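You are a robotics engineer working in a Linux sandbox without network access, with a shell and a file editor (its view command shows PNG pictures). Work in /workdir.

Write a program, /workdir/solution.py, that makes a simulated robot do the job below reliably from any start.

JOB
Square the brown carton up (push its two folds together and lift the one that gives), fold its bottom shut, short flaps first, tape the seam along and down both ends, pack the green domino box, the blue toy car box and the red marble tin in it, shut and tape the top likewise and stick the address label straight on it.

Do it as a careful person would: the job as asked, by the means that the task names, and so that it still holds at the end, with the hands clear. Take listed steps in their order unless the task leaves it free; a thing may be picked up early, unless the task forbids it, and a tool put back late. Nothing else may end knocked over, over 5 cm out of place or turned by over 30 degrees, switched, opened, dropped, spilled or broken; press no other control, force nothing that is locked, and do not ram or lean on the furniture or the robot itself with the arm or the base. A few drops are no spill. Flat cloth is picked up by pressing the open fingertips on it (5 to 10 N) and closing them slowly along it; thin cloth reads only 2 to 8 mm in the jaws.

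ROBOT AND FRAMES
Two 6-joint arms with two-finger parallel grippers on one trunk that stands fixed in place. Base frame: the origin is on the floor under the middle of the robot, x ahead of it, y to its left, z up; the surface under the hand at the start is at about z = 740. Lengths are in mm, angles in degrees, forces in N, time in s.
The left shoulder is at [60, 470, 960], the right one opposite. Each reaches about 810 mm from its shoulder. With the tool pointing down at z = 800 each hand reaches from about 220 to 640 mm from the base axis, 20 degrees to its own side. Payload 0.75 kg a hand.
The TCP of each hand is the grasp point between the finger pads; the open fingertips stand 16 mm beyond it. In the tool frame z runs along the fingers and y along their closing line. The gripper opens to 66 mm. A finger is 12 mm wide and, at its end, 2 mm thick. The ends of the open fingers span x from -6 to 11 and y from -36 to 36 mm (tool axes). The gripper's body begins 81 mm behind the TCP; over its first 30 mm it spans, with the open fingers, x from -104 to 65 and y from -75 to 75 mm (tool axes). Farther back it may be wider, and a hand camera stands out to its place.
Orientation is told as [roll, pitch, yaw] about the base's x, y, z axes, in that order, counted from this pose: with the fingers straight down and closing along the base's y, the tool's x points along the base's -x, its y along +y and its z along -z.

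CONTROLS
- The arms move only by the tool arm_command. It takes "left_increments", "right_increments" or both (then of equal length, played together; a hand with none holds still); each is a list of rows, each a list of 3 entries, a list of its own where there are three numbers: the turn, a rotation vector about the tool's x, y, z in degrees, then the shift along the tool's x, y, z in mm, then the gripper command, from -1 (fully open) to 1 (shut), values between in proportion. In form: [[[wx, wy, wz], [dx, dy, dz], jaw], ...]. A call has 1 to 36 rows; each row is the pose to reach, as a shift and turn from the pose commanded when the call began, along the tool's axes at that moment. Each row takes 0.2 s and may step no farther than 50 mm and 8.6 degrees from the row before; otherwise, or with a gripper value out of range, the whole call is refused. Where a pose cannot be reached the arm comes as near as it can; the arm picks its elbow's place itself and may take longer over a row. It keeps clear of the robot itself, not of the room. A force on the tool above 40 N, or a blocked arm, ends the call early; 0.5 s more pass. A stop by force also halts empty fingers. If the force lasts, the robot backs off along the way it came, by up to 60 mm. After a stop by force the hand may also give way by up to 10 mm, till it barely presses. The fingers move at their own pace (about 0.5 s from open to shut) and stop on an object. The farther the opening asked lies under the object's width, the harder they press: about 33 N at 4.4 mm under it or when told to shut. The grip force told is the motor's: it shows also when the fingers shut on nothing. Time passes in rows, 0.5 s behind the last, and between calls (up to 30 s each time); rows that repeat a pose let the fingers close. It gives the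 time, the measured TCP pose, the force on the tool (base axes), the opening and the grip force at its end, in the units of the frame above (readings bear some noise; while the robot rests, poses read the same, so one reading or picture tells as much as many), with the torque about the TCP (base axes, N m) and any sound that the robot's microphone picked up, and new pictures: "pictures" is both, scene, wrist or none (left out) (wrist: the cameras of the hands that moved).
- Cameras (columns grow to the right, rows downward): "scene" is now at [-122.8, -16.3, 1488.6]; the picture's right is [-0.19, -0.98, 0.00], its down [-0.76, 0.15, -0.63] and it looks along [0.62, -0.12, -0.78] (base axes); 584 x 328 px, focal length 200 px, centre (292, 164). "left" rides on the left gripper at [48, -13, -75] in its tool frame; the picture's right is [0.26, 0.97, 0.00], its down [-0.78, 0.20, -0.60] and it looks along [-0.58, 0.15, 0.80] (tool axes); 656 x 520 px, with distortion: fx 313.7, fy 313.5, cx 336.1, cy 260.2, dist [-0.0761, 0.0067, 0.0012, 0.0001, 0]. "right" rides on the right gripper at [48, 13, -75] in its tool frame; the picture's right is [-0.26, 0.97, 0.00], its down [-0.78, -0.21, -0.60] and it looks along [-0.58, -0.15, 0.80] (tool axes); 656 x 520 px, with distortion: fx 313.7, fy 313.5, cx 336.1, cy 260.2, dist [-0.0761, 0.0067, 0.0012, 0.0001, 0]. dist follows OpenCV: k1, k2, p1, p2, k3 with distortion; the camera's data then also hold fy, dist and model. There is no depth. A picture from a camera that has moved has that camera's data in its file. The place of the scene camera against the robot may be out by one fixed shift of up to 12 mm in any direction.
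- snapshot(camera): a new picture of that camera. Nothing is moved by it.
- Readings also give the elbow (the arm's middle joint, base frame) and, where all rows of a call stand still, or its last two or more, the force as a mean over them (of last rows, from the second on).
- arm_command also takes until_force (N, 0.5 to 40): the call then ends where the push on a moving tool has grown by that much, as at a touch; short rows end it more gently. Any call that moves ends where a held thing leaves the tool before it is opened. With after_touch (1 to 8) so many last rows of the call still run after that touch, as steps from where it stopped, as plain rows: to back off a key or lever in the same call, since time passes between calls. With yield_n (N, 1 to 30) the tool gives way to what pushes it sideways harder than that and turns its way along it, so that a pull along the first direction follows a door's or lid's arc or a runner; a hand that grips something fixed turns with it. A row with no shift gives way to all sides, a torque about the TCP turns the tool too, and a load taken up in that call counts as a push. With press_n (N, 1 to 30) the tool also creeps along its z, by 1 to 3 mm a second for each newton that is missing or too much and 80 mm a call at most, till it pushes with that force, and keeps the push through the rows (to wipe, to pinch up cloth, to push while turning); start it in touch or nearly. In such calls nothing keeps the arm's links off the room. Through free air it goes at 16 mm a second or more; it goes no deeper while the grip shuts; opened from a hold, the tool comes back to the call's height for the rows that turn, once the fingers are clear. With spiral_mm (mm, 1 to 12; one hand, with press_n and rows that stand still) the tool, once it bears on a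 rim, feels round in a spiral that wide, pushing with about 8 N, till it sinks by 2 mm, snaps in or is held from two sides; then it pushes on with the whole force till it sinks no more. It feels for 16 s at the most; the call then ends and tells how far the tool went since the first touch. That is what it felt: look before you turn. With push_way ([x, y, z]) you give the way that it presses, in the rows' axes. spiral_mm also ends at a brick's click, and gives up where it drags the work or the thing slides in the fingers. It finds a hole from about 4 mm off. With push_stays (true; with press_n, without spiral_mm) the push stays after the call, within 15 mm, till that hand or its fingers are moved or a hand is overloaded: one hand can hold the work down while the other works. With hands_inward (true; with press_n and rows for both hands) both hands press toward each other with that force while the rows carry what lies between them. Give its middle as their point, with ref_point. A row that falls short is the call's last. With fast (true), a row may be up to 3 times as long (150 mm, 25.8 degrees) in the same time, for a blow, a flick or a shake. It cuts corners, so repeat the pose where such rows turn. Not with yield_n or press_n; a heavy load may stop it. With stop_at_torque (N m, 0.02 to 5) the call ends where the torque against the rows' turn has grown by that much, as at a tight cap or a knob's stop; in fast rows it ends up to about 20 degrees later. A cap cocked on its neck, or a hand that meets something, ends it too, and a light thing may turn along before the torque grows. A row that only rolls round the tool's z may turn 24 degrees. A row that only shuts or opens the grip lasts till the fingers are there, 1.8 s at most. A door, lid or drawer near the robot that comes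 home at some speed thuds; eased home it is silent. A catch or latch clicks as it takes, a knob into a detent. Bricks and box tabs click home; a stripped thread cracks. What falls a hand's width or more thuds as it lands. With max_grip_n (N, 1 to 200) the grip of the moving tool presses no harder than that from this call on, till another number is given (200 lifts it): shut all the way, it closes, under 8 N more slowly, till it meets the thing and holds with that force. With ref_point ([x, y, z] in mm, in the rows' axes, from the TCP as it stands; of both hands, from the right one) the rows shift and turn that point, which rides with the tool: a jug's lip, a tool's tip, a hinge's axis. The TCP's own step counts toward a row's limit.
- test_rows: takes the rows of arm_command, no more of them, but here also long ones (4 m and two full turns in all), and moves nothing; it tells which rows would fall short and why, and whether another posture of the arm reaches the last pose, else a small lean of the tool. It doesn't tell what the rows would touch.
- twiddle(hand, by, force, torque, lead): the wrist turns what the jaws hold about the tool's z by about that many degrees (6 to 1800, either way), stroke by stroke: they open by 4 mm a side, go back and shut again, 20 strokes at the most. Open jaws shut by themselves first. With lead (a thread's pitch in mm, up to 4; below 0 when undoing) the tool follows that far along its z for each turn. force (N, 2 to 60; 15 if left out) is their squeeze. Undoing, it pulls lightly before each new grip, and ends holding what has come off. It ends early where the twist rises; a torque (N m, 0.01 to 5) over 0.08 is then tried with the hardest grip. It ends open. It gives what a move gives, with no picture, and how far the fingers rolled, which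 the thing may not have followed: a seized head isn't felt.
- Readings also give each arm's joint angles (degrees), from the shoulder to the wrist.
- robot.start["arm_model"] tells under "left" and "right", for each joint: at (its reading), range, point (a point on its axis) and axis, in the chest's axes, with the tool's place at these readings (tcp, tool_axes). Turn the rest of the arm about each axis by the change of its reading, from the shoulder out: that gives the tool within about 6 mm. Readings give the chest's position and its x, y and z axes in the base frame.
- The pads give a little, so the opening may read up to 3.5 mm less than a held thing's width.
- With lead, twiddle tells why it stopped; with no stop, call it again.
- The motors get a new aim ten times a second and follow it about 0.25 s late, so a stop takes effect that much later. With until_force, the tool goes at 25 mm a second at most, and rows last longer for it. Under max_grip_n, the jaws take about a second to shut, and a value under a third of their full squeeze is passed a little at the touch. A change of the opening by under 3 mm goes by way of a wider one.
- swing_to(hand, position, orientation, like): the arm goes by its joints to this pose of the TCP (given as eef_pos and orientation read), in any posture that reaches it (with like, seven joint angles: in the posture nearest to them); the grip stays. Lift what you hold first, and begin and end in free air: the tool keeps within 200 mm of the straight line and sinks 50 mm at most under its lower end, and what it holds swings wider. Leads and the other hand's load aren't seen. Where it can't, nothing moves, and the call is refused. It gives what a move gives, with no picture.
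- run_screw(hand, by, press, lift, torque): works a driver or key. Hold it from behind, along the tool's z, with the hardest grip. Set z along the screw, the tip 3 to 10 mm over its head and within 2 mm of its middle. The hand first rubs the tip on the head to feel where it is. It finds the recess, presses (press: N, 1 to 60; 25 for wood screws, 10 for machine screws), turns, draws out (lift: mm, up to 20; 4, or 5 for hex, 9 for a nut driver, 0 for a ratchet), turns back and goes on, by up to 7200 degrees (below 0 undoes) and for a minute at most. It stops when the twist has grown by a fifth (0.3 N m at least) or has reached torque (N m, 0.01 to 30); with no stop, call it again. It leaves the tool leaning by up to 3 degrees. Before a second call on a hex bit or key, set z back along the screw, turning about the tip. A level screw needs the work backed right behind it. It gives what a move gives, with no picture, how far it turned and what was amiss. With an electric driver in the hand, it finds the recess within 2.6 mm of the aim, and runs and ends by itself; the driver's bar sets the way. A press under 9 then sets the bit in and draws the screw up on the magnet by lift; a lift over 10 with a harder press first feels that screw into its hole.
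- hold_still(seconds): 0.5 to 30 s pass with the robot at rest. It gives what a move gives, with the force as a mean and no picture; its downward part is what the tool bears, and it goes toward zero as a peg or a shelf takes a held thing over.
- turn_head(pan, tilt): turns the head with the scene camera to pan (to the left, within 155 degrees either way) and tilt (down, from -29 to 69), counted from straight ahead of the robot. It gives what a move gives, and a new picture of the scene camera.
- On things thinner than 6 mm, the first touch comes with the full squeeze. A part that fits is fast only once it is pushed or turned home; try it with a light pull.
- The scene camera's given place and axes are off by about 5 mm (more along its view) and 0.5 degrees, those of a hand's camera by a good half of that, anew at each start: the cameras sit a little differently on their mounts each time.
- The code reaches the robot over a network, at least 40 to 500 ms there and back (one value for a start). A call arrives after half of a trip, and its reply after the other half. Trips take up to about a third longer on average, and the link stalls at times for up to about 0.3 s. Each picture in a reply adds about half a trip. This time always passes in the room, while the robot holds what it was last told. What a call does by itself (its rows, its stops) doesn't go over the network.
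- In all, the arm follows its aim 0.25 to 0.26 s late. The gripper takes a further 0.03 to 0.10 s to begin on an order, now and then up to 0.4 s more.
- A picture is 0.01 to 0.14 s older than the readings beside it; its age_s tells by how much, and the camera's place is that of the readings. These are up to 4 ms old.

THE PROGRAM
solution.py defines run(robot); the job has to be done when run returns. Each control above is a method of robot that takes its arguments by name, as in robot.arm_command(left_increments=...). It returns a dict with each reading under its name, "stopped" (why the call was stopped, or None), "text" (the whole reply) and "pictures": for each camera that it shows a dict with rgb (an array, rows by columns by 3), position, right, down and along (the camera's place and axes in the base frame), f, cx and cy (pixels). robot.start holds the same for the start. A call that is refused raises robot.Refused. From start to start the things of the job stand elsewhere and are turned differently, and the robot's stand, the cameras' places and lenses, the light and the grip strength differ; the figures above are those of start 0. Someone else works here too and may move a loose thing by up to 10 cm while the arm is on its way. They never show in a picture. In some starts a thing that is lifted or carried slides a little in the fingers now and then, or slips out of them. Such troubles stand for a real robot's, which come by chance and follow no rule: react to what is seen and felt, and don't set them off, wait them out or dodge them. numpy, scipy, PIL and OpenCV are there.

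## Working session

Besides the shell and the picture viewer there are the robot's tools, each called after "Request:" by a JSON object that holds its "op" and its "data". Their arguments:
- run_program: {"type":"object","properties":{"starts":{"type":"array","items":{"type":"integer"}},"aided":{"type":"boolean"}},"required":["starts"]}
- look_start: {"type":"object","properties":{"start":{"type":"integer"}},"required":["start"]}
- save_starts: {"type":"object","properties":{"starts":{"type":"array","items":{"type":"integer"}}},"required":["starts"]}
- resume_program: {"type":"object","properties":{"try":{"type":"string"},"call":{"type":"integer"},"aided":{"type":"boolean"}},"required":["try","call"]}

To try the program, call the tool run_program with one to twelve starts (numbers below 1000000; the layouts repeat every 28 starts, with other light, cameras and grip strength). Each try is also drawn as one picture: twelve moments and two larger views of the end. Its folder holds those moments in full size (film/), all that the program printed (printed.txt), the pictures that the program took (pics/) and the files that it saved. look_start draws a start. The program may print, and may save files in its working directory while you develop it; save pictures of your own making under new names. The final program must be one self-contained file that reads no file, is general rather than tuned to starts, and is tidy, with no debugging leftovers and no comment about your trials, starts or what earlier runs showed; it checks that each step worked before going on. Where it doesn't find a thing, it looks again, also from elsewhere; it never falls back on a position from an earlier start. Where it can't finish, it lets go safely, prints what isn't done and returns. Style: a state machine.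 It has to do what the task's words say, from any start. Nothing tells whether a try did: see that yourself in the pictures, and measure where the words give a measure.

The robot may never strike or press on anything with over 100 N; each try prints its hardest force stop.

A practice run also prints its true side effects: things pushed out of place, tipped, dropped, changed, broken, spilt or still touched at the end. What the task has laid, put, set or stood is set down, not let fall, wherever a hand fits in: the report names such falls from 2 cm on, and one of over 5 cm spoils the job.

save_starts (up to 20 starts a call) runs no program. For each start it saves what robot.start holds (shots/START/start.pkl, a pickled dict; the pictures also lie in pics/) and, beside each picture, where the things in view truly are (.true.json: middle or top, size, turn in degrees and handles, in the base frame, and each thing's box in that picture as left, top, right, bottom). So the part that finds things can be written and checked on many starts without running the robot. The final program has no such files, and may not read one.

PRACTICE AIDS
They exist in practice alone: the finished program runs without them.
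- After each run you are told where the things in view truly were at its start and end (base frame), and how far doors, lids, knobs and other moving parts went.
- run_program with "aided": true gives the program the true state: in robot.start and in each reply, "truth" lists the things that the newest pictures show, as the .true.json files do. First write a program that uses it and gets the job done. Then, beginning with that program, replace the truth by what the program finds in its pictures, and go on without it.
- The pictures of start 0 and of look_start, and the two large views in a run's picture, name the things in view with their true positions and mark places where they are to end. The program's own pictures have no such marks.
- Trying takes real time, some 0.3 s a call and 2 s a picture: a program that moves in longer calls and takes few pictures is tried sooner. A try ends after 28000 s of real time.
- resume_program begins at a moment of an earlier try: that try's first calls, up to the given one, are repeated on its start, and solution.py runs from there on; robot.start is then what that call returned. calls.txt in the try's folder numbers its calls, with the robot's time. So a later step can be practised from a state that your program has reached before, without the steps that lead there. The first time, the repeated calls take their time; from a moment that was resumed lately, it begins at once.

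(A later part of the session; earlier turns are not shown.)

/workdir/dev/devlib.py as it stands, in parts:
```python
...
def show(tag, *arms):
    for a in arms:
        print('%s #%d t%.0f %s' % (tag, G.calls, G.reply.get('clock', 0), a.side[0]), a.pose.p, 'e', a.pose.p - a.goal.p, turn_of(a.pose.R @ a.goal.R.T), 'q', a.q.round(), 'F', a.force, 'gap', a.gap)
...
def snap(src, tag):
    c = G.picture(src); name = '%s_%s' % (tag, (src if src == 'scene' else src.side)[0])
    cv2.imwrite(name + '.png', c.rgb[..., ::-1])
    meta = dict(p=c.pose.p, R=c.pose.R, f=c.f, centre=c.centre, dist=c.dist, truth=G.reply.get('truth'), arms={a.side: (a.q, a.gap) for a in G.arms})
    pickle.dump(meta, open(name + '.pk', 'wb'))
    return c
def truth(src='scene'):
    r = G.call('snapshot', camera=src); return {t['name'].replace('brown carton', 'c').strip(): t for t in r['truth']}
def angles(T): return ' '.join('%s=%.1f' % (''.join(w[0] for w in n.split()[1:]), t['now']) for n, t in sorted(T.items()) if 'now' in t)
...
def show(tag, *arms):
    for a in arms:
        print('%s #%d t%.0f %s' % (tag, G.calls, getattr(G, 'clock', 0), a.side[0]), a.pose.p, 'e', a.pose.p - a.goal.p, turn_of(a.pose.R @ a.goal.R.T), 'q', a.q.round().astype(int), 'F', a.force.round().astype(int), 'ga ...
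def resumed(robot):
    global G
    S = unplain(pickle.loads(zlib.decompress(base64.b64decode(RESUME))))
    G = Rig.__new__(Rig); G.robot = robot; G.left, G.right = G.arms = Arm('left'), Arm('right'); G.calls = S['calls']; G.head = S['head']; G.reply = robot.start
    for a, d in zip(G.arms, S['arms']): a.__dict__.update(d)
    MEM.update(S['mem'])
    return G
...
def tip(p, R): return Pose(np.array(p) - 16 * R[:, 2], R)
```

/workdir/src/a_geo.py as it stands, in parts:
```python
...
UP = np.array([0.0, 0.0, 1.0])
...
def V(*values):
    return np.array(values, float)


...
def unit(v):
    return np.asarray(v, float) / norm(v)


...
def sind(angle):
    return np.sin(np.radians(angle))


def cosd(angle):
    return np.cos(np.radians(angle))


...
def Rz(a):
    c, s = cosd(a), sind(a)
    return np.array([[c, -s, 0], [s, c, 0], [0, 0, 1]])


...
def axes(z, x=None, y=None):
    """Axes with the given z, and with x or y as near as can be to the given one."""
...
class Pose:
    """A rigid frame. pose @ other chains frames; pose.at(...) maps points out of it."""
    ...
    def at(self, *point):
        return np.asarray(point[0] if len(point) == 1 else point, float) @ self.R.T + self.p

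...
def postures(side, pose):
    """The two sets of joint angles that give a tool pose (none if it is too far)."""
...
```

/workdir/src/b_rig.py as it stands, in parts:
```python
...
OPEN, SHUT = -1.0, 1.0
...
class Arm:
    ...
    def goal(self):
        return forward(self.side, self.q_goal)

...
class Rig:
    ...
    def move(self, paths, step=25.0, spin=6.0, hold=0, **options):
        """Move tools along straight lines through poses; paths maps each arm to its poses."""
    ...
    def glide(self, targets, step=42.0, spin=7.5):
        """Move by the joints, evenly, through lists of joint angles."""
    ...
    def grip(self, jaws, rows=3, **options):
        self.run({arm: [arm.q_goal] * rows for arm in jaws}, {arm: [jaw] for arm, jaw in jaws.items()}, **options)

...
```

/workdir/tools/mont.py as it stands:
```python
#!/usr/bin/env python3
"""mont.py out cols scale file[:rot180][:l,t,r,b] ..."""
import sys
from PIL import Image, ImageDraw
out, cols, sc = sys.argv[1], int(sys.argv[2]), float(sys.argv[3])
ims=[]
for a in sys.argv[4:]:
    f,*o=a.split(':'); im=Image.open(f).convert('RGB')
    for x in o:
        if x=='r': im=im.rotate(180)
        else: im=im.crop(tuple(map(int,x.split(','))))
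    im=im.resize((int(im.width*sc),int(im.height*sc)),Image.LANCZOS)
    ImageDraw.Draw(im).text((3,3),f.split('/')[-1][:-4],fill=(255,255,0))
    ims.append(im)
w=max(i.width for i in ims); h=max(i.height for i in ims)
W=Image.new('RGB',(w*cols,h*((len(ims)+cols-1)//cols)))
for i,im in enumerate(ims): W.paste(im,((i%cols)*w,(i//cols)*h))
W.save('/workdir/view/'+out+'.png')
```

Request:
{"op": "resume_program", "data": {"try": "008_start7", "call": 4, "aided": true}}

```text
start 7: the program ran to its end; ended at 35 s after 27 calls; force stops 1, the hardest at 40 N; side effects: carton back is still touched; picture: runs/009_start7/film.png
truly, at the start (base frame, mm): brown carton middle [426.0, -65.0, 742.0], turned -90.0 degrees; green domino box middle [370.0, 183.0, 758.0], turned 28.0 degrees; brown carton inside top [381.0, -65.0, 828.0], turned -90.0 degrees; blue toy car box middle [471.0, 357.0, 760.0], turned -71.0 degrees; red marble tin middle [294.0, -446.0, 766.0], turned -81.0 degrees; address label middle [579.0, 170.0, 815.0], turned -119.0 degrees; brown carton front bottom flap middle [332.0, -65.0, 742.0], turned to 0.0 degrees (shut 90.0, open 0.0); brown carton left bottom flap middle [336.0, -29.0, 749.0], turned to 0.0 degrees (shut 90.0, open 0.0); brown carton back bottom flap middle [332.0, -234.0, 752.0], turned to 0.0 degrees (shut 90.0, open 0.0); brown carton left wall middle [426.0, -30.0, 749.0], turned to 2.0 degrees (shut 90.0, open 0.0); brown carton back wall middle [425.0, -235.0, 752.0], turned to 178.0 degrees (shut 90.0, open 0.0); brown carton front top flap middle [520.0, -65.0, 742.0], turned to 0.0 degrees (shut 90.0, open 0.0); brown carton left top flap middle [516.0, -30.0, 749.0], turned to 0.0 degrees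 (shut 90.0, open 0.0); brown carton back top flap middle [519.0, -235.0, 752.0], turned to 0.0 degrees (shut 90.0, open 0.0); label feeder middle [607.0, 154.0, 777.0], turned -119.0 degrees; red tape gun middle [521.0, -446.0, 769.0], turned -10.0 degrees
truly, at the end (base frame, mm): brown carton middle [441.0, -64.0, 742.0], turned -93.0 degrees; green domino box middle [370.0, 183.0, 758.0], turned 28.0 degrees; brown carton inside top [397.0, -62.0, 828.0], turned -93.0 degrees; blue toy car box middle [471.0, 357.0, 760.0], turned -71.0 degrees; red marble tin middle [294.0, -446.0, 766.0], turned -81.0 degrees; address label middle [579.0, 170.0, 815.0], turned -119.0 degrees; brown carton left wall middle [443.0, -29.0, 749.0], turned to 2.0 degrees (shut 90.0, open 0.0); brown carton right wall middle [432.0, -269.0, 745.0], turned to 2.0 degrees (shut 90.0, open 0.0); brown carton left top flap middle [533.0, -33.0, 749.0], turned to 0.0 degrees (shut 90.0, open 0.0); brown carton back wall middle [434.0, -234.0, 752.0], turned to 178.0 degrees (shut 90.0, open 0.0); brown carton right bottom flap middle [343.0, -265.0, 745.0], turned to -0.0 degrees (shut 90.0, open 0.0); brown carton right top flap middle [522.0, -273.0, 745.0], turned to -0.0 degrees (shut 90.0, open 0.0); brown carton left bottom flap middle [353.0, -25.0, 749.0], turned to 0.0 degrees (shut 90.0, open 0.0); red tape gun middle [521.0, -446.0, 769.0], turned -10.0 degrees; brown carton front top flap middle [535.0, -68.0, 742.0], turned to 0.1 degrees (shut 90.0, open 0.0); brown carton back bottom flap middle [340.0, -230.0, 752.0], turned to 0.0 degrees (shut 90.0, open 0.0)
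truly, parts that move: brown carton front bottom flap turns from 90 (shut) to 0 (open) degrees: 0 at the start, 0 to 0 on the way, 0 at the end; brown carton left bottom flap turns from 90 (shut) to 0 (open) degrees: 0 at the start, 0 to 0 on the way, 0 at the end; brown carton back bottom flap turns from 90 (shut) to 0 (open) degrees: 0 at the start, 0 to 0 on the way, 0 at the end; brown carton left wall turns from 90 (shut) to 0 (open) degrees: 2 at the start, 2 to 2 on the way, 2 at the end; brown carton back wall turns from 90 (shut) to 0 (open) degrees: 178 at the start, 178 to 178 on the way, 178 at the end; brown carton front top flap turns from 90 (shut) to 0 (open) degrees: 0 at the start, 0 to 0.1 on the way, 0.1 at the end; brown carton left top flap turns from 90 (shut) to 0 (open) degrees: 0 at the start, 0 to 0 on the way, 0 at the end; brown carton back top flap turns from 90 (shut) to 0 (open) degrees: 0 at the start, 0 to 0 on the way, 0 at the end
```

```bash
cd /workdir; tools/last; cd L; ../../tools/mont.py a 3 0.7 b_l.png:r b_r.png:r b_s.png
```

```text
17:54:02
/workdir/runs/009_start7
down #12 t19 l [426.3  74.8 758.5] e [ 0.3  0.4 -1.5] [-0.1  0.  -0.1] q [ 46  50  71   4  56 -47] F [ 6 -6 -4] gap 0.2
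down #12 t19 r [ 424.9 -373.5  763.1] e [-1.1 -0.5  1.1] [ 0.   0.2 -0.2] q [ 15  28 114   0  39 -75] F [ 4  1 -3] gap 0.1
push 2 #14 t20 l [427.5  61.6 761.5] e [1.5 1.2 1.6] [-0.2 -0.   0.3] q [ 47  51  67   4  58 -45] F [-6  7  2] gap 0.2
push 2 #14 t20 r [ 425.  -357.4  762.4] e [-1.   1.6  0.4] [-0.1  0.1  0.4] q [ 17  28 113   0  39 -73] F [-5 -3  2] gap 0.1
bbf=0.0 btf=0.0 bw=178.0 fbf=0.0 ftf=0.0 lbf=0.0 ltf=0.0 lw=2.0 [426.0, -64.0, 742.0]
push 6 #16 t22 l [429.1  61.4 759.9] e [ 3.1  5.  -0.1] [0.3 0.  0.3] q [ 47  52  66   4  59 -45] F [-7 10  2] gap 0.2
push 6 #16 t22 r [ 425.2 -357.8  761.7] e [-0.8 -2.8 -0.3] [-0.2  0.2  0. ] q [ 17  28 113   0  39 -73] F [-6 -5  3] gap 0.1
bbf=0.0 btf=0.0 bw=178.0 fbf=0.0 ftf=0.0 lbf=0.0 ltf=0.0 lw=2.0 [426.0, -64.0, 742.0]
push 10 #18 t24 l [431.1  60.9 759.2] e [ 5.1  8.5 -0.8] [0.8 0.1 0.5] q [ 47  53  65   3  60 -44] F [-8 14  4] gap 0.2
push 10 #18 t24 r [ 425.7 -357.2  762.4] e [-0.3 -6.2  0.4] [-0.4  0.5 -0.4] q [ 17  28 112   0  40 -72] F [ -6 -10   3] gap 0.1
bbf=0.0 btf=0.0 bw=178.0 fbf=0.0 ftf=0.0 lbf=0.0 ltf=0.0 lw=2.0 [427.0, -64.0, 742.0]
push 15 #20 t25 l [434.2  60.6 759.5] e [ 8.2 13.2 -0.5] [ 1.2 -0.   0.8] q [ 47  53  63   3  61 -44] F [-9 19  6] gap 0.2
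push 15 #20 t25 r [ 425.5 -357.3  762.4] e [ -0.5 -11.3   0.4] [-0.7  0.7 -0.9] q [ 17  29 112  -1  40 -71] F [ -7 -13   6] gap 0.1
bbf=0.0 btf=0.0 bw=178.0 fbf=0.0 ftf=0.0 lbf=0.0 ltf=0.0 lw=2.0 [429.0, -64.0, 742.0]
push 20 #22 t27 l [438.   60.1 759.3] e [12.  17.7 -0.7] [ 1.7 -0.1  1. ] q [ 47  54  61   2  62 -44] F [-10  24   8] gap 0.2
push 20 #22 t27 r [ 426.6 -357.7  762.4] e [  0.6 -16.7   0.4] [-1.1  0.8 -1.1] q [ 17  29 112  -1  40 -70] F [ -8 -18   8] gap 0.1
bbf=0.0 btf=0.0 bw=178.0 fbf=0.0 ftf=0.0 lbf=0.0 ltf=0.0 lw=2.0 [432.0, -64.0, 742.0]
push 25 #24 t29 l [440.3  59.4 759.1] e [14.3 22.  -0.9] [ 2.2 -0.1  1.1] q [ 47  55  60   2  63 -43] F [-10  26   9] gap 0.2
push 25 #24 t29 r [ 427.  -357.6  762.4] e [  1.  -21.6   0.4] [-1.3  0.8 -1.4] q [ 18  29 112  -2  41 -70] F [ -9 -22   9] gap 0.1
bbf=0.0 btf=0.0 bw=178.0 fbf=0.0 ftf=0.0 lbf=0.0 ltf=0.0 lw=2.0 [434.0, -64.0, 742.0]
push 30 #26 t31 l [443.8  59.4 758.9] e [17.8 27.  -1.1] [ 2.8 -0.1  1.4] q [ 46  56  58   2  64 -43] F [-11  33  10] gap 0.2
push 30 #26 t31 r [ 426.7 -357.2  762.4] e [  0.7 -26.2   0.4] [-1.7  1.  -1.8] q [ 18  29 111  -2  41 -69] F [-10 -29  13] gap 0.1
bbf=0.0 btf=0.0 bw=178.0 fbf=0.0 ftf=0.0 lbf=0.0 ltf=0.0 lw=2.0 [437.0, -64.0, 742.0]
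  #27 stops so far: 1, the hardest at 40 N | stopped in row 2 (left hand): the force on the tool passed its limit at 40 N (the readings are from after the stop); the commanded pose is now the measured one
push 36 #28 t33 l [450.1  59.7 759.2] e [0. 0. 0.] [0. 0. 0.] q [ 46  57  56   1  66 -42] F [ 3 -3  5] gap 0.2
push 36 #28 t33 r [ 428.3 -357.3  762.4] e [0. 0. 0.] [0. 0. 0.] q [ 18  29 111  -2  42 -68] F [0 0 1] gap 0.1
bbf=0.0 btf=0.0 bw=178.0 fbf=0.0 ftf=0.1 lbf=0.0 ltf=0.0 lw=2.0 [441.0, -64.0, 742.0]
```

```bash
cd /workdir; cat > dev/e6.py <<'EOF'
def main(robot):
    g = resumed(robot); L, R = g.arms
    C = Pose((426, -65, 740), Rz(-90))
    def lean(a, s): return axes((C.R @ V(s * sind(a), 0, -cosd(a))), x=-s * C.R[:, 0])
    tl = lambda u, z, a=5: tip(C.at(u, 0, z), lean(a, 1)); tr = lambda u, z, a=0: tip(C.at(u, 0, z), lean(a, -1))
    for d, z in ((10, 12), (10, 20), (14, 22), (18, 24), (22, 26), (26, 28), (30, 30), (30, 40), (33, 50)):
        g.move({L: tl(-126 + d, 4), R: tr(296 - d, z)}, step=4); T = truth(); show('push %d' % d, L, R); print(angles(T), T['c']['centre'] if 'c' in T else '')
        if T['c left wall']['now'] > 10: break
    snap(R, 'b'); snap(L, 'b'); snap('scene', 'b')
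EOF
tools/mk e6.py 009 18; cat runs/009*/calls.txt | tr '\n' ';'
```

```text
009_start7
built 17:54:35
1 1.4 s swing_to;2 3.1 s swing_to;3 4.9 s arm_command;4 8.8 s arm_command;5 10.7 s arm_command;6 11.8 s arm_command;7 12.9 s arm_command;8 14.0 s arm_command;9 15.5 s arm_command;10 16.6 s arm_command;11 17.6 s arm_command;12 18.7 s arm_command;13 20.3 s arm_command;14 20.7 s snapshot;15 21.9 s arm_command;16 22.3 s snapshot;17 23.5 s arm_command;18 23.8 s snapshot;19 25.3 s arm_command;20 25.6 s snapshot;21 27.1 s arm_command;22 27.4 s snapshot;23 28.9 s arm_command;24 29.2 s snapshot;25 30.6 s arm_command;26 31.0 s snapshot;27 32.9 s arm_command;28 33.3 s snapshot;29 33.8 s snapshot;30 34.4 s snapshot;31 34.9 s snapshot;
```

Request:
{"op": "resume_program", "data": {"try": "009_start7", "call": 18, "aided": true}}

```text
start 7: the program ran to its end; ended at 42 s after 21 calls; force stops 0; side effects: carton is still touched; carton left is still touched; carton back is still touched; picture: runs/010_start7/film.png
truly, at the start (base frame, mm): brown carton middle [426.0, -65.0, 742.0], turned -90.0 degrees; green domino box middle [370.0, 183.0, 758.0], turned 28.0 degrees; brown carton inside top [381.0, -65.0, 828.0], turned -90.0 degrees; blue toy car box middle [471.0, 357.0, 760.0], turned -71.0 degrees; red marble tin middle [294.0, -446.0, 766.0], turned -81.0 degrees; address label middle [579.0, 170.0, 815.0], turned -119.0 degrees; brown carton front bottom flap middle [332.0, -65.0, 742.0], turned to 0.0 degrees (shut 90.0, open 0.0); brown carton left bottom flap middle [336.0, -29.0, 749.0], turned to 0.0 degrees (shut 90.0, open 0.0); brown carton back bottom flap middle [332.0, -234.0, 752.0], turned to 0.0 degrees (shut 90.0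, open 0.0); brown carton left wall middle [426.0, -30.0, 749.0], turned to 2.0 degrees (shut 90.0, open 0.0); brown carton back wall middle [425.0, -235.0, 752.0], turned to 178.0 degrees (shut 90.0, open 0.0); brown carton front top flap middle [520.0, -65.0, 742.0], turned to 0.0 degrees (shut 90.0, open 0.0); brown carton left top flap middle [516.0, -30.0, 749.0], turned to 0.0 degrees (shut 90.0, open 0.0); brown carton back top flap middle [519.0, -235.0, 752.0], turned to 0.0 degrees (shut 90.0, open 0.0); label feeder middle [607.0, 154.0, 777.0], turned -119.0 degrees; red tape gun middle [521.0, -446.0, 769.0], turned -10.0 degrees
truly, at the end (base frame, mm): brown carton middle [439.0, -64.0, 754.0], turned -92.0 degrees; green domino box middle [370.0, 183.0, 758.0], turned 28.0 degrees; brown carton inside top [395.0, -54.0, 840.0], turned -92.0 degrees; blue toy car box middle [471.0, 357.0, 760.0], turned -71.0 degrees; red marble tin middle [294.0, -446.0, 766.0], turned -81.0 degrees; address label middle [579.0, 170.0, 815.0], turned -119.0 degrees; brown carton left wall middle [440.0, -29.0, 757.0], turned to 2.0 degrees (shut 90.0, open 0.0); brown carton right wall middle [432.0, -268.0, 778.0], turned to 2.0 degrees (shut 90.0, open 0.0); brown carton left top flap middle [530.0, -32.0, 757.0], turned to 0.0 degrees (shut 90.0, open 0.0); brown carton back wall middle [433.0, -232.0, 782.0], turned to 178.0 degrees (shut 90.0, open 0.0); brown carton right bottom flap middle [342.0, -265.0, 778.0], turned to -0.0 degrees (shut 90.0, open 0.0); brown carton left bottom flap middle [350.0, -26.0, 757.0], turned to 0.0 degrees (shut 90.0, open 0.0); brown carton right top flap middle [522.0, -271.0, 778.0], turned to -0.0 degrees (shut 90.0,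 open 0.0); brown carton front top flap middle [533.0, -67.0, 754.0], turned to 0.0 degrees (shut 90.0, open 0.0); red tape gun middle [521.0, -446.0, 769.0], turned -10.0 degrees; brown carton back bottom flap middle [339.0, -229.0, 782.0], turned to 0.0 degrees (shut 90.0, open 0.0)
truly, parts that move: brown carton front bottom flap turns from 90 (shut) to 0 (open) degrees: 0 at the start, 0 to 0 on the way, 0 at the end; brown carton left bottom flap turns from 90 (shut) to 0 (open) degrees: 0 at the start, 0 to 0 on the way, 0 at the end; brown carton back bottom flap turns from 90 (shut) to 0 (open) degrees: 0 at the start, 0 to 0 on the way, 0 at the end; brown carton left wall turns from 90 (shut) to 0 (open) degrees: 2 at the start, 2 to 2 on the way, 2 at the end; brown carton back wall turns from 90 (shut) to 0 (open) degrees: 178 at the start, 178 to 178 on the way, 178 at the end; brown carton front top flap turns from 90 (shut) to 0 (open) degrees: 0 at the start, 0 to 0 on the way, 0 at the end; brown carton left top flap turns from 90 (shut) to 0 (open) degrees: 0 at the start, 0 to 0 on the way, 0 at the end; brown carton back top flap turns from 90 (shut) to 0 (open) degrees: 0 at the start, 0 to 0 on the way, 0 at the end
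```

```bash
cd /workdir; tools/last; cd L; ../../tools/mont.py a 3 0.7 b_l.png:r b_r.png:r b_s.png
```

```text
17:55:55
/workdir/runs/010_start7
push 10 #20 t25 l [431.7  61.2 759.7] e [ 5.7  8.8 -0.3] [0.8 0.1 0.4] q [ 47  53  64   3  60 -45] F [-8 14  2] gap 0.2
push 10 #20 t25 r [ 425.6 -357.   767.4] e [-0.4 -6.  -0.6] [-0.6  0.6 -0.8] q [ 17  28 112  -1  41 -71] F [-1 -8 -4] gap 0.1
bbf=0.0 btf=0.0 bw=178.0 fbf=0.0 ftf=0.0 lbf=0.0 ltf=0.0 lw=2.0 [428.0, -63.0, 743.0]
push 10 #22 t27 l [431.9  61.  759.2] e [ 5.9  8.6 -0.8] [0.8 0.1 0.4] q [ 47  53  64   3  60 -45] F [-6 13  2] gap 0.2
push 10 #22 t27 r [ 425.7 -356.8  775.1] e [-0.3 -5.8 -0.9] [-0.7  0.5 -0.6] q [ 17  27 112  -1  42 -71] F [-1 -9 -4] gap 0.1
bbf=0.0 btf=0.0 bw=178.0 fbf=0.0 ftf=0.0 lbf=0.0 ltf=0.0 lw=2.0 [428.0, -63.0, 746.0]
push 14 #24 t28 l [433.5  60.6 759.5] e [ 7.5 12.2 -0.4] [1.1 0.1 0.6] q [ 47  53  63   3  61 -44] F [-9 18  5] gap 0.2
push 14 #24 t28 r [ 425.9 -357.3  776.8] e [ -0.1 -10.3  -1.2] [-0.9  0.6 -0.6] q [ 17  26 112  -1  42 -71] F [ -1 -11  -4] gap 0.1
bbf=0.0 btf=0.0 bw=178.0 fbf=0.0 ftf=0.0 lbf=0.0 ltf=0.0 lw=2.0 [429.0, -64.0, 746.0]
push 18 #26 t30 l [435.5  59.7 759.4] e [ 9.5 15.3 -0.6] [1.4 0.1 0.8] q [ 47  54  62   3  62 -44] F [-9 21  6] gap 0.2
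push 18 #26 t30 r [ 425.5 -357.4  778.5] e [ -0.5 -14.4  -1.5] [-0.9  0.7 -0.9] q [ 17  26 112  -1  43 -71] F [ -1 -14  -4] gap 0.1
bbf=0.0 btf=0.0 bw=178.0 fbf=0.0 ftf=0.0 lbf=0.0 ltf=0.0 lw=2.0 [431.0, -64.0, 747.0]
push 22 #28 t32 l [438.5  59.5 759.7] e [12.5 19.1 -0.2] [ 1.8 -0.   1. ] q [ 47  54  61   2  62 -44] F [-10  25   8] gap 0.2
push 22 #28 t32 r [ 428.  -357.5  781.3] e [  2.  -18.5  -0.7] [-1.3  0.6 -1. ] q [ 18  26 111  -2  43 -70] F [ -2 -19  -3] gap 0.1
bbf=0.0 btf=0.0 bw=178.0 fbf=0.0 ftf=0.0 lbf=0.0 ltf=0.0 lw=2.0 [433.0, -65.0, 747.0]
push 26 #30 t34 l [440.9  58.7 759. ] e [14.9 22.3 -0.9] [ 2.3 -0.   1.1] q [ 47  55  59   2  63 -43] F [-12  29   9] gap 0.2
push 26 #30 t34 r [ 427.3 -357.1  782.1] e [  1.3 -22.1  -1.9] [-1.7  0.9 -1.2] q [ 18  26 111  -2  44 -70] F [ -2 -22  -3] gap 0.1
bbf=0.0 btf=0.0 bw=178.0 fbf=0.0 ftf=0.0 lbf=0.0 ltf=0.0 lw=2.0 [435.0, -65.0, 748.0]
push 30 #32 t36 l [443.5  58.8 759.4] e [17.5 26.4 -0.6] [ 2.6 -0.   1.4] q [ 46  56  58   2  64 -43] F [-12  33  11] gap 0.2
push 30 #32 t36 r [ 427.8 -357.3  783.9] e [  1.8 -26.3  -2.1] [-2.   1.  -1.7] q [ 18  26 111  -2  45 -69] F [ -2 -25  -2] gap 0.1
bbf=0.0 btf=0.0 bw=178.0 fbf=0.0 ftf=0.0 lbf=0.0 ltf=0.0 lw=2.0 [437.0, -65.0, 748.0]
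push 30 #34 t38 l [444.   58.2 759.4] e [18.  25.8 -0.6] [ 2.6 -0.1  1.5] q [ 46  56  58   2  64 -43] F [-11  31  10] gap 0.2
push 30 #34 t38 r [ 427.7 -356.6  793.5] e [  1.7 -25.6  -2.5] [-2.2  0.9 -1.6] q [ 18  25 111  -2  46 -69] F [ -1 -24  -2] gap 0.1
bbf=0.0 btf=0.0 bw=178.0 fbf=0.0 ftf=0.0 lbf=0.0 ltf=0.0 lw=2.0 [437.0, -65.0, 751.0]
push 33 #36 t40 l [445.   59.  758.8] e [19.  29.6 -1.1] [2.9 0.2 1.7] q [ 46  56  57   2  65 -43] F [-14  35  12] gap 0.2
push 33 #36 t40 r [ 428.3 -355.   803.8] e [  2.3 -27.   -2.2] [-2.3  0.7 -1.9] q [ 18  23 110  -3  48 -68] F [ -2 -25  -2] gap 0.1
bbf=0.0 btf=0.0 bw=178.0 fbf=0.0 ftf=0.0 lbf=0.0 ltf=0.0 lw=2.0 [438.0, -64.0, 754.0]
```

```bash
cd /workdir; cat > dev/e6.py <<'EOF'
def main(robot):
    g = resumed(robot); L, R = g.arms
    C = Pose((426, -65, 740), Rz(-90))
    g.grip({L: OPEN, R: OPEN})
    def lean(a, d): return axes(C.R @ (V(*d) * sind(a) - UP * cosd(a)), x=-C.R @ V(*d))
    g.glide({L: V(20, 0, 90, 0, 90, 20)})
    for i, (p, d, a) in enumerate([((305, -40, 22), unit(V(-.35, 1, 0)), 35), ((300, -30, 22), unit(V(-1, 1, 0)), 25), ((50, -120, 28), unit(V(-.3, 1, 0)), 25)]):
        P = tip(C.at(p), lean(a, d))
        g.move({R: R.goal + V(0, 0, 860 - R.goal.p[2])}); g.glide({R: postures('right', P + V(0, 0, 90))[0]}); g.move({R: P}, hold=2); snap(R, 'c%d' % i)
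    g.move({R: R.goal + V(0, 0, 100)}); g.glide({R: V(20, 0, 90, 0, 90, 20)})
    for i, (p, d, a) in enumerate([((-135, -40, 22), unit(V(.35, 1, 0)), 35)]):
        P = tip(C.at(p), lean(a, d))
        g.glide({L: postures('left', P + V(0, 0, 90))[0]}); g.move({L: P}, hold=2); snap(L, 'c%d' % i)
EOF
tools/mk e6.py 008 4
```

```text
008_start7
built 17:57:17
```

Request:
{"op": "resume_program", "data": {"try": "008_start7", "call": 4}}

```text
start 7: the program ran to its end; ended at 44 s after 19 calls; force stops 0; side effects: none; picture: runs/011_start7/film.png
truly, at the start (base frame, mm): brown carton middle [426.0, -65.0, 742.0], turned -90.0 degrees; green domino box middle [370.0, 183.0, 758.0], turned 28.0 degrees; brown carton inside top [381.0, -65.0, 828.0], turned -90.0 degrees; blue toy car box middle [471.0, 357.0, 760.0], turned -71.0 degrees; red marble tin middle [294.0, -446.0, 766.0], turned -81.0 degrees; address label middle [579.0, 170.0, 815.0], turned -119.0 degrees; brown carton front bottom flap middle [332.0, -65.0, 742.0], turned to 0.0 degrees (shut 90.0, open 0.0); brown carton left bottom flap middle [336.0, -29.0, 749.0], turned to 0.0 degrees (shut 90.0, open 0.0); brown carton back bottom flap middle [332.0, -234.0, 752.0], turned to 0.0 degrees (shut 90.0, open 0.0); brown carton left wall middle [426.0, -30.0, 749.0], turned to 2.0 degrees (shut 90.0, open 0.0); brown carton back wall middle [425.0, -235.0, 752.0], turned to 178.0 degrees (shut 90.0, open 0.0); brown carton front top flap middle [520.0, -65.0, 742.0], turned to 0.0 degrees (shut 90.0, open 0.0); brown carton left top flap middle [516.0, -30.0, 749.0], turned to 0.0 degrees (shut 90.0, open 0.0); brown carton back top flap middle [519.0, -235.0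, 752.0], turned to 0.0 degrees (shut 90.0, open 0.0); label feeder middle [607.0, 154.0, 777.0], turned -119.0 degrees; red tape gun middle [521.0, -446.0, 769.0], turned -10.0 degrees
truly, at the end (base frame, mm): brown carton middle [426.0, -65.0, 742.0], turned -90.0 degrees; green domino box middle [370.0, 183.0, 758.0], turned 28.0 degrees; brown carton inside top [381.0, -65.0, 828.0], turned -90.0 degrees; blue toy car box middle [471.0, 357.0, 760.0], turned -71.0 degrees; red marble tin middle [294.0, -446.0, 766.0], turned -81.0 degrees; address label middle [579.0, 170.0, 815.0], turned -119.0 degrees; brown carton left bottom flap middle [336.0, -29.0, 749.0], turned to 0.0 degrees (shut 90.0, open 0.0); brown carton left wall middle [426.0, -30.0, 749.0], turned to 2.0 degrees (shut 90.0, open 0.0); brown carton front bottom flap middle [332.0, -65.0, 742.0], turned to 0.0 degrees (shut 90.0, open 0.0); brown carton left top flap middle [516.0, -30.0, 749.0], turned to 0.0 degrees (shut 90.0, open 0.0); brown carton front top flap middle [520.0, -65.0, 742.0], turned to 0.0 degrees (shut 90.0, open 0.0); label feeder middle [607.0, 154.0, 777.0], turned -119.0 degrees; brown carton back bottom flap middle [332.0, -234.0, 752.0], turned to 0.0 degrees (shut 90.0, open 0.0); brown carton back wall middle [425.0, -235.0, 752.0], turned to 178.0 degrees (shut 90.0, open 0.0); brown carton back top flap middle [519.0, -235.0, 752.0], turned to 0.0 degrees (shut 90.0, open 0.0); red tape gun middle [521.0, -446.0, 769.0], turned -10.0 degrees
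truly, parts that move: brown carton front bottom flap turns from 90 (shut) to 0 (open) degrees: 0 at the start, 0 to 0 on the way, 0 at the end; brown carton left bottom flap turns from 90 (shut) to 0 (open) degrees: 0 at the start, 0 to 0 on the way, 0 at the end; brown carton back bottom flap turns from 90 (shut) to 0 (open) degrees: 0 at the start, 0 to 0 on the way, 0 at the end; brown carton left wall turns from 90 (shut) to 0 (open) degrees: 2 at the start, 2 to 2 on the way, 2 at the end; brown carton back wall turns from 90 (shut) to 0 (open) degrees: 178 at the start, 178 to 178 on the way, 178 at the end; brown carton front top flap turns from 90 (shut) to 0 (open) degrees: 0 at the start, 0 to 0 on the way, 0 at the end; brown carton left top flap turns from 90 (shut) to 0 (open) degrees: 0 at the start, 0 to 0 on the way, 0 at the end; brown carton back top flap turns from 90 (shut) to 0 (open) degrees: 0 at the start, 0 to 0 on the way, 0 at the end
```

```bash
cd /workdir; tools/last; cd L; ../../tools/mont.py a 2 1.9 c0_r.png:r:130,180,530,480 c1_r.png:r:130,180,530,480 c2_r.png:r:130,180,530,480 c0_l.png:r:130,180,530,480
```

```text
17:58:12
/workdir/runs/011_start7
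  #9 right hand out of reach, approached as far as the arm can: row 1 (row 1: the arm can't take that pose from this posture; short by 18.0 mm and 1.0 degrees)
```

View /workdir/view/a.png

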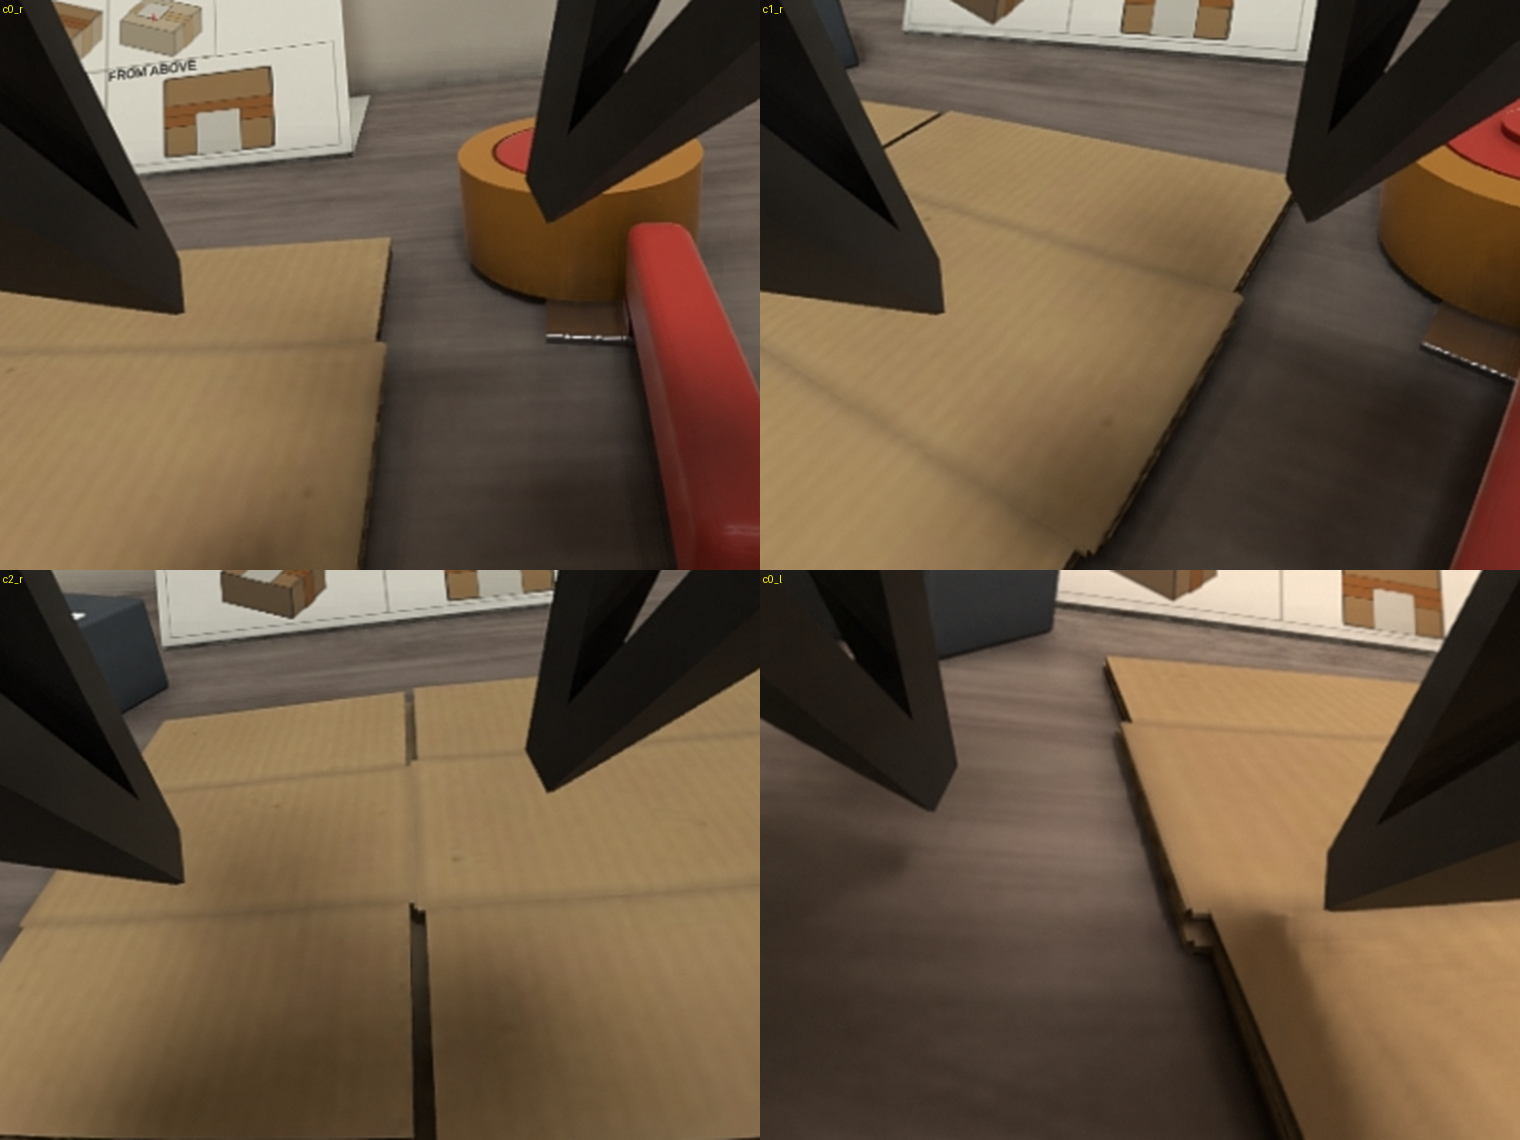

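```bash
cd /workdir; ls; ls src dev tools runs; cat src/a_geo.py
```

```text
L
__pycache__
dev
pics
runs
shots
solution.py
src
start0
tools
view
dev:
devlib.py
e1.py
e2.py
e3.py
e4.py
e5.py
e6.py
kin.py
lib0.py

runs:
003_start0
004_start0
004_start7
005_start7
006_start7
007_start7
008_start7
009_start7
010_start7
011_start7
ba_0.pkl
ba_7.pkl

src:
a_geo.py
b_rig.py
c_cam.py

tools:
b2.py
ba.py
base.py
last
mk
mont.py
t.py
t2.py
t3.py
t4.py
import numpy as np
import cv2
from scipy import ndimage
from scipy.optimize import least_squares
from scipy.spatial.transform import Rotation

# ---------------------------------------------------------------- geometry

TABLE = 740.0
UP = np.array([0.0, 0.0, 1.0])
TOOL_DOWN = np.diag([-1.0, 1.0, -1.0])


def V(*values):
    return np.array(values, float)


def norm(v):
    return float(np.linalg.norm(v))


def unit(v):
    return np.asarray(v, float) / norm(v)


def wrap(angle, period=360.0):
    return (angle + period / 2) % period - period / 2


def sind(angle):
    return np.sin(np.radians(angle))


def cosd(angle):
    return np.cos(np.radians(angle))


def heading(v):
    return float(np.degrees(np.arctan2(v[1], v[0])))


def Rx(a):
    c, s = cosd(a), sind(a)
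    return np.array([[1, 0, 0], [0, c, -s], [0, s, c]])


def Ry(a):
    c, s = cosd(a), sind(a)
    return np.array([[c, 0, s], [0, 1, 0], [-s, 0, c]])


def Rz(a):
    c, s = cosd(a), sind(a)
    return np.array([[c, -s, 0], [s, c, 0], [0, 0, 1]])


def turn(vector):
    """Rotation matrix of a rotation vector in degrees."""
    return cv2.Rodrigues(np.radians(np.asarray(vector, float)))[0]


def turn_of(R):
    """Rotation vector, in degrees, of a rotation matrix."""
    return Rotation.from_matrix(R).as_rotvec(degrees=True)


def from_rpy(angles):
    return Rz(angles[2]) @ Ry(angles[1]) @ Rx(angles[0]) @ TOOL_DOWN


def to_rpy(R):
    return Rotation.from_matrix(R @ TOOL_DOWN).as_euler("xyz", degrees=True)


def axes(z, x=None, y=None):
    """Axes with the given z, and with x or y as near as can be to the given one."""
    z = unit(z)
    if x is not None:
        y = np.cross(z, x)
    x = unit(np.cross(y, z))
    return np.column_stack([x, np.cross(z, x), z])


class Pose:
    """A rigid frame. pose @ other chains frames; pose.at(...) maps points out of it."""

    def __init__(self, p, R=None):
        self.p = np.array(p, float)
        self.R = np.eye(3) if R is None else np.array(R, float)

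    def __matmul__(self, other):
        return Pose(self.p + self.R @ other.p, self.R @ other.R)

    def __add__(self, shift):
        return Pose(self.p + shift, self.R)

    def inv(self):
        return Pose(-self.R.T @ self.p, self.R.T)

    def at(self, *point):
        return np.asarray(point[0] if len(point) == 1 else point, float) @ self.R.T + self.p

    def local(self, points):
        return (np.asarray(points, float) - self.p) @ self.R

    def shifted(self, *shift):
        return Pose(self.at(*shift), self.R)

    def turned(self, vector, about):
        R = turn(vector)
        return Pose(about + R @ (self.p - about), R @ self.R)

    def blend(self, other, t):
        return Pose(self.p + t * (other.p - self.p), self.R @ turn(t * turn_of(self.R.T @ other.R)))

    def gap(self, other):
        return norm(self.p - other.p), norm(turn_of(self.R.T @ other.R))

    @property
    def yaw(self):
        return heading(self.R[:, 0])


class Trouble(Exception):
    """A step that did not work out."""


# ---------------------------------------------------------------- arm kinematics

SHOULDER = {"left": V(60, 470, 960), "right": V(60, -470, 960)}
SIDE = {"left": 1.0, "right": -1.0}
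UPPER_ARM, ELBOW_KINK, FOREARM, HAND = 305.94, 11.31, 300.0, 199.8
JOINT_LOW = V(-175, -104, 2, -175, -105, -175)
JOINT_HIGH = V(175, 70, 178, 175, 126, 175)


def links(side, q):
    """Elbow, wrist centre and tool pose at the given joint angles."""
    s = -SIDE[side]
    waist = Rz(s * q[0])
    elbow = SHOULDER[side] + UPPER_ARM * (waist @ Ry(q[1] + ELBOW_KINK))[:, 2]
    forearm = waist @ Ry(q[1] + q[2])
    wrist = elbow + FOREARM * forearm[:, 2]
    R = forearm @ Rz(s * q[3]) @ Ry(q[4]) @ Rz(s * q[5])
    return elbow, wrist, Pose(wrist + HAND * R[:, 2], R)


def forward(side, q):
    return links(side, q)[2]


def postures(side, pose):
    """The two sets of joint angles that give a tool pose (none if it is too far)."""
    s = -SIDE[side]
    w = pose.p - HAND * pose.R[:, 2] - SHOULDER[side]
    d = norm(w)
    if not 60 < d < UPPER_ARM + FOREARM - 0.3:
        return []
    lean = np.degrees(np.arctan2(np.hypot(w[0], w[1]), w[2]))
    q2 = lean - ELBOW_KINK - np.degrees(np.arccos((UPPER_ARM**2 + d * d - FOREARM**2) / (2 * UPPER_ARM * d)))
    q3 = lean - q2 + np.degrees(np.arccos((FOREARM**2 + d * d - UPPER_ARM**2) / (2 * FOREARM * d)))
    M = (Rz(heading(w)) @ Ry(q2 + q3)).T @ pose.R
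    q4, q6 = heading(M[:, 2]), heading([-M[2, 0], M[2, 1]])
    q5 = np.degrees(np.arccos(np.clip(M[2, 2], -1, 1)))
    return [V(s * heading(w), q2, q3, s * wrap(q4 + flip), sign * q5, s * wrap(q6 + flip))
            for flip, sign in ((0, 1), (180, -1))]


def nearest_posture(side, pose, near):
    options = [near + wrap(q - near) for q in postures(side, pose)]
    return min(options, key=lambda q: norm(q - near)) if options else None


def slack(q):
    """Degrees left to the nearest joint limit; a nearly straight elbow counts as one."""
    return float(min(np.min(q - JOINT_LOW), np.min(JOINT_HIGH - q), q[2] - 22))
```

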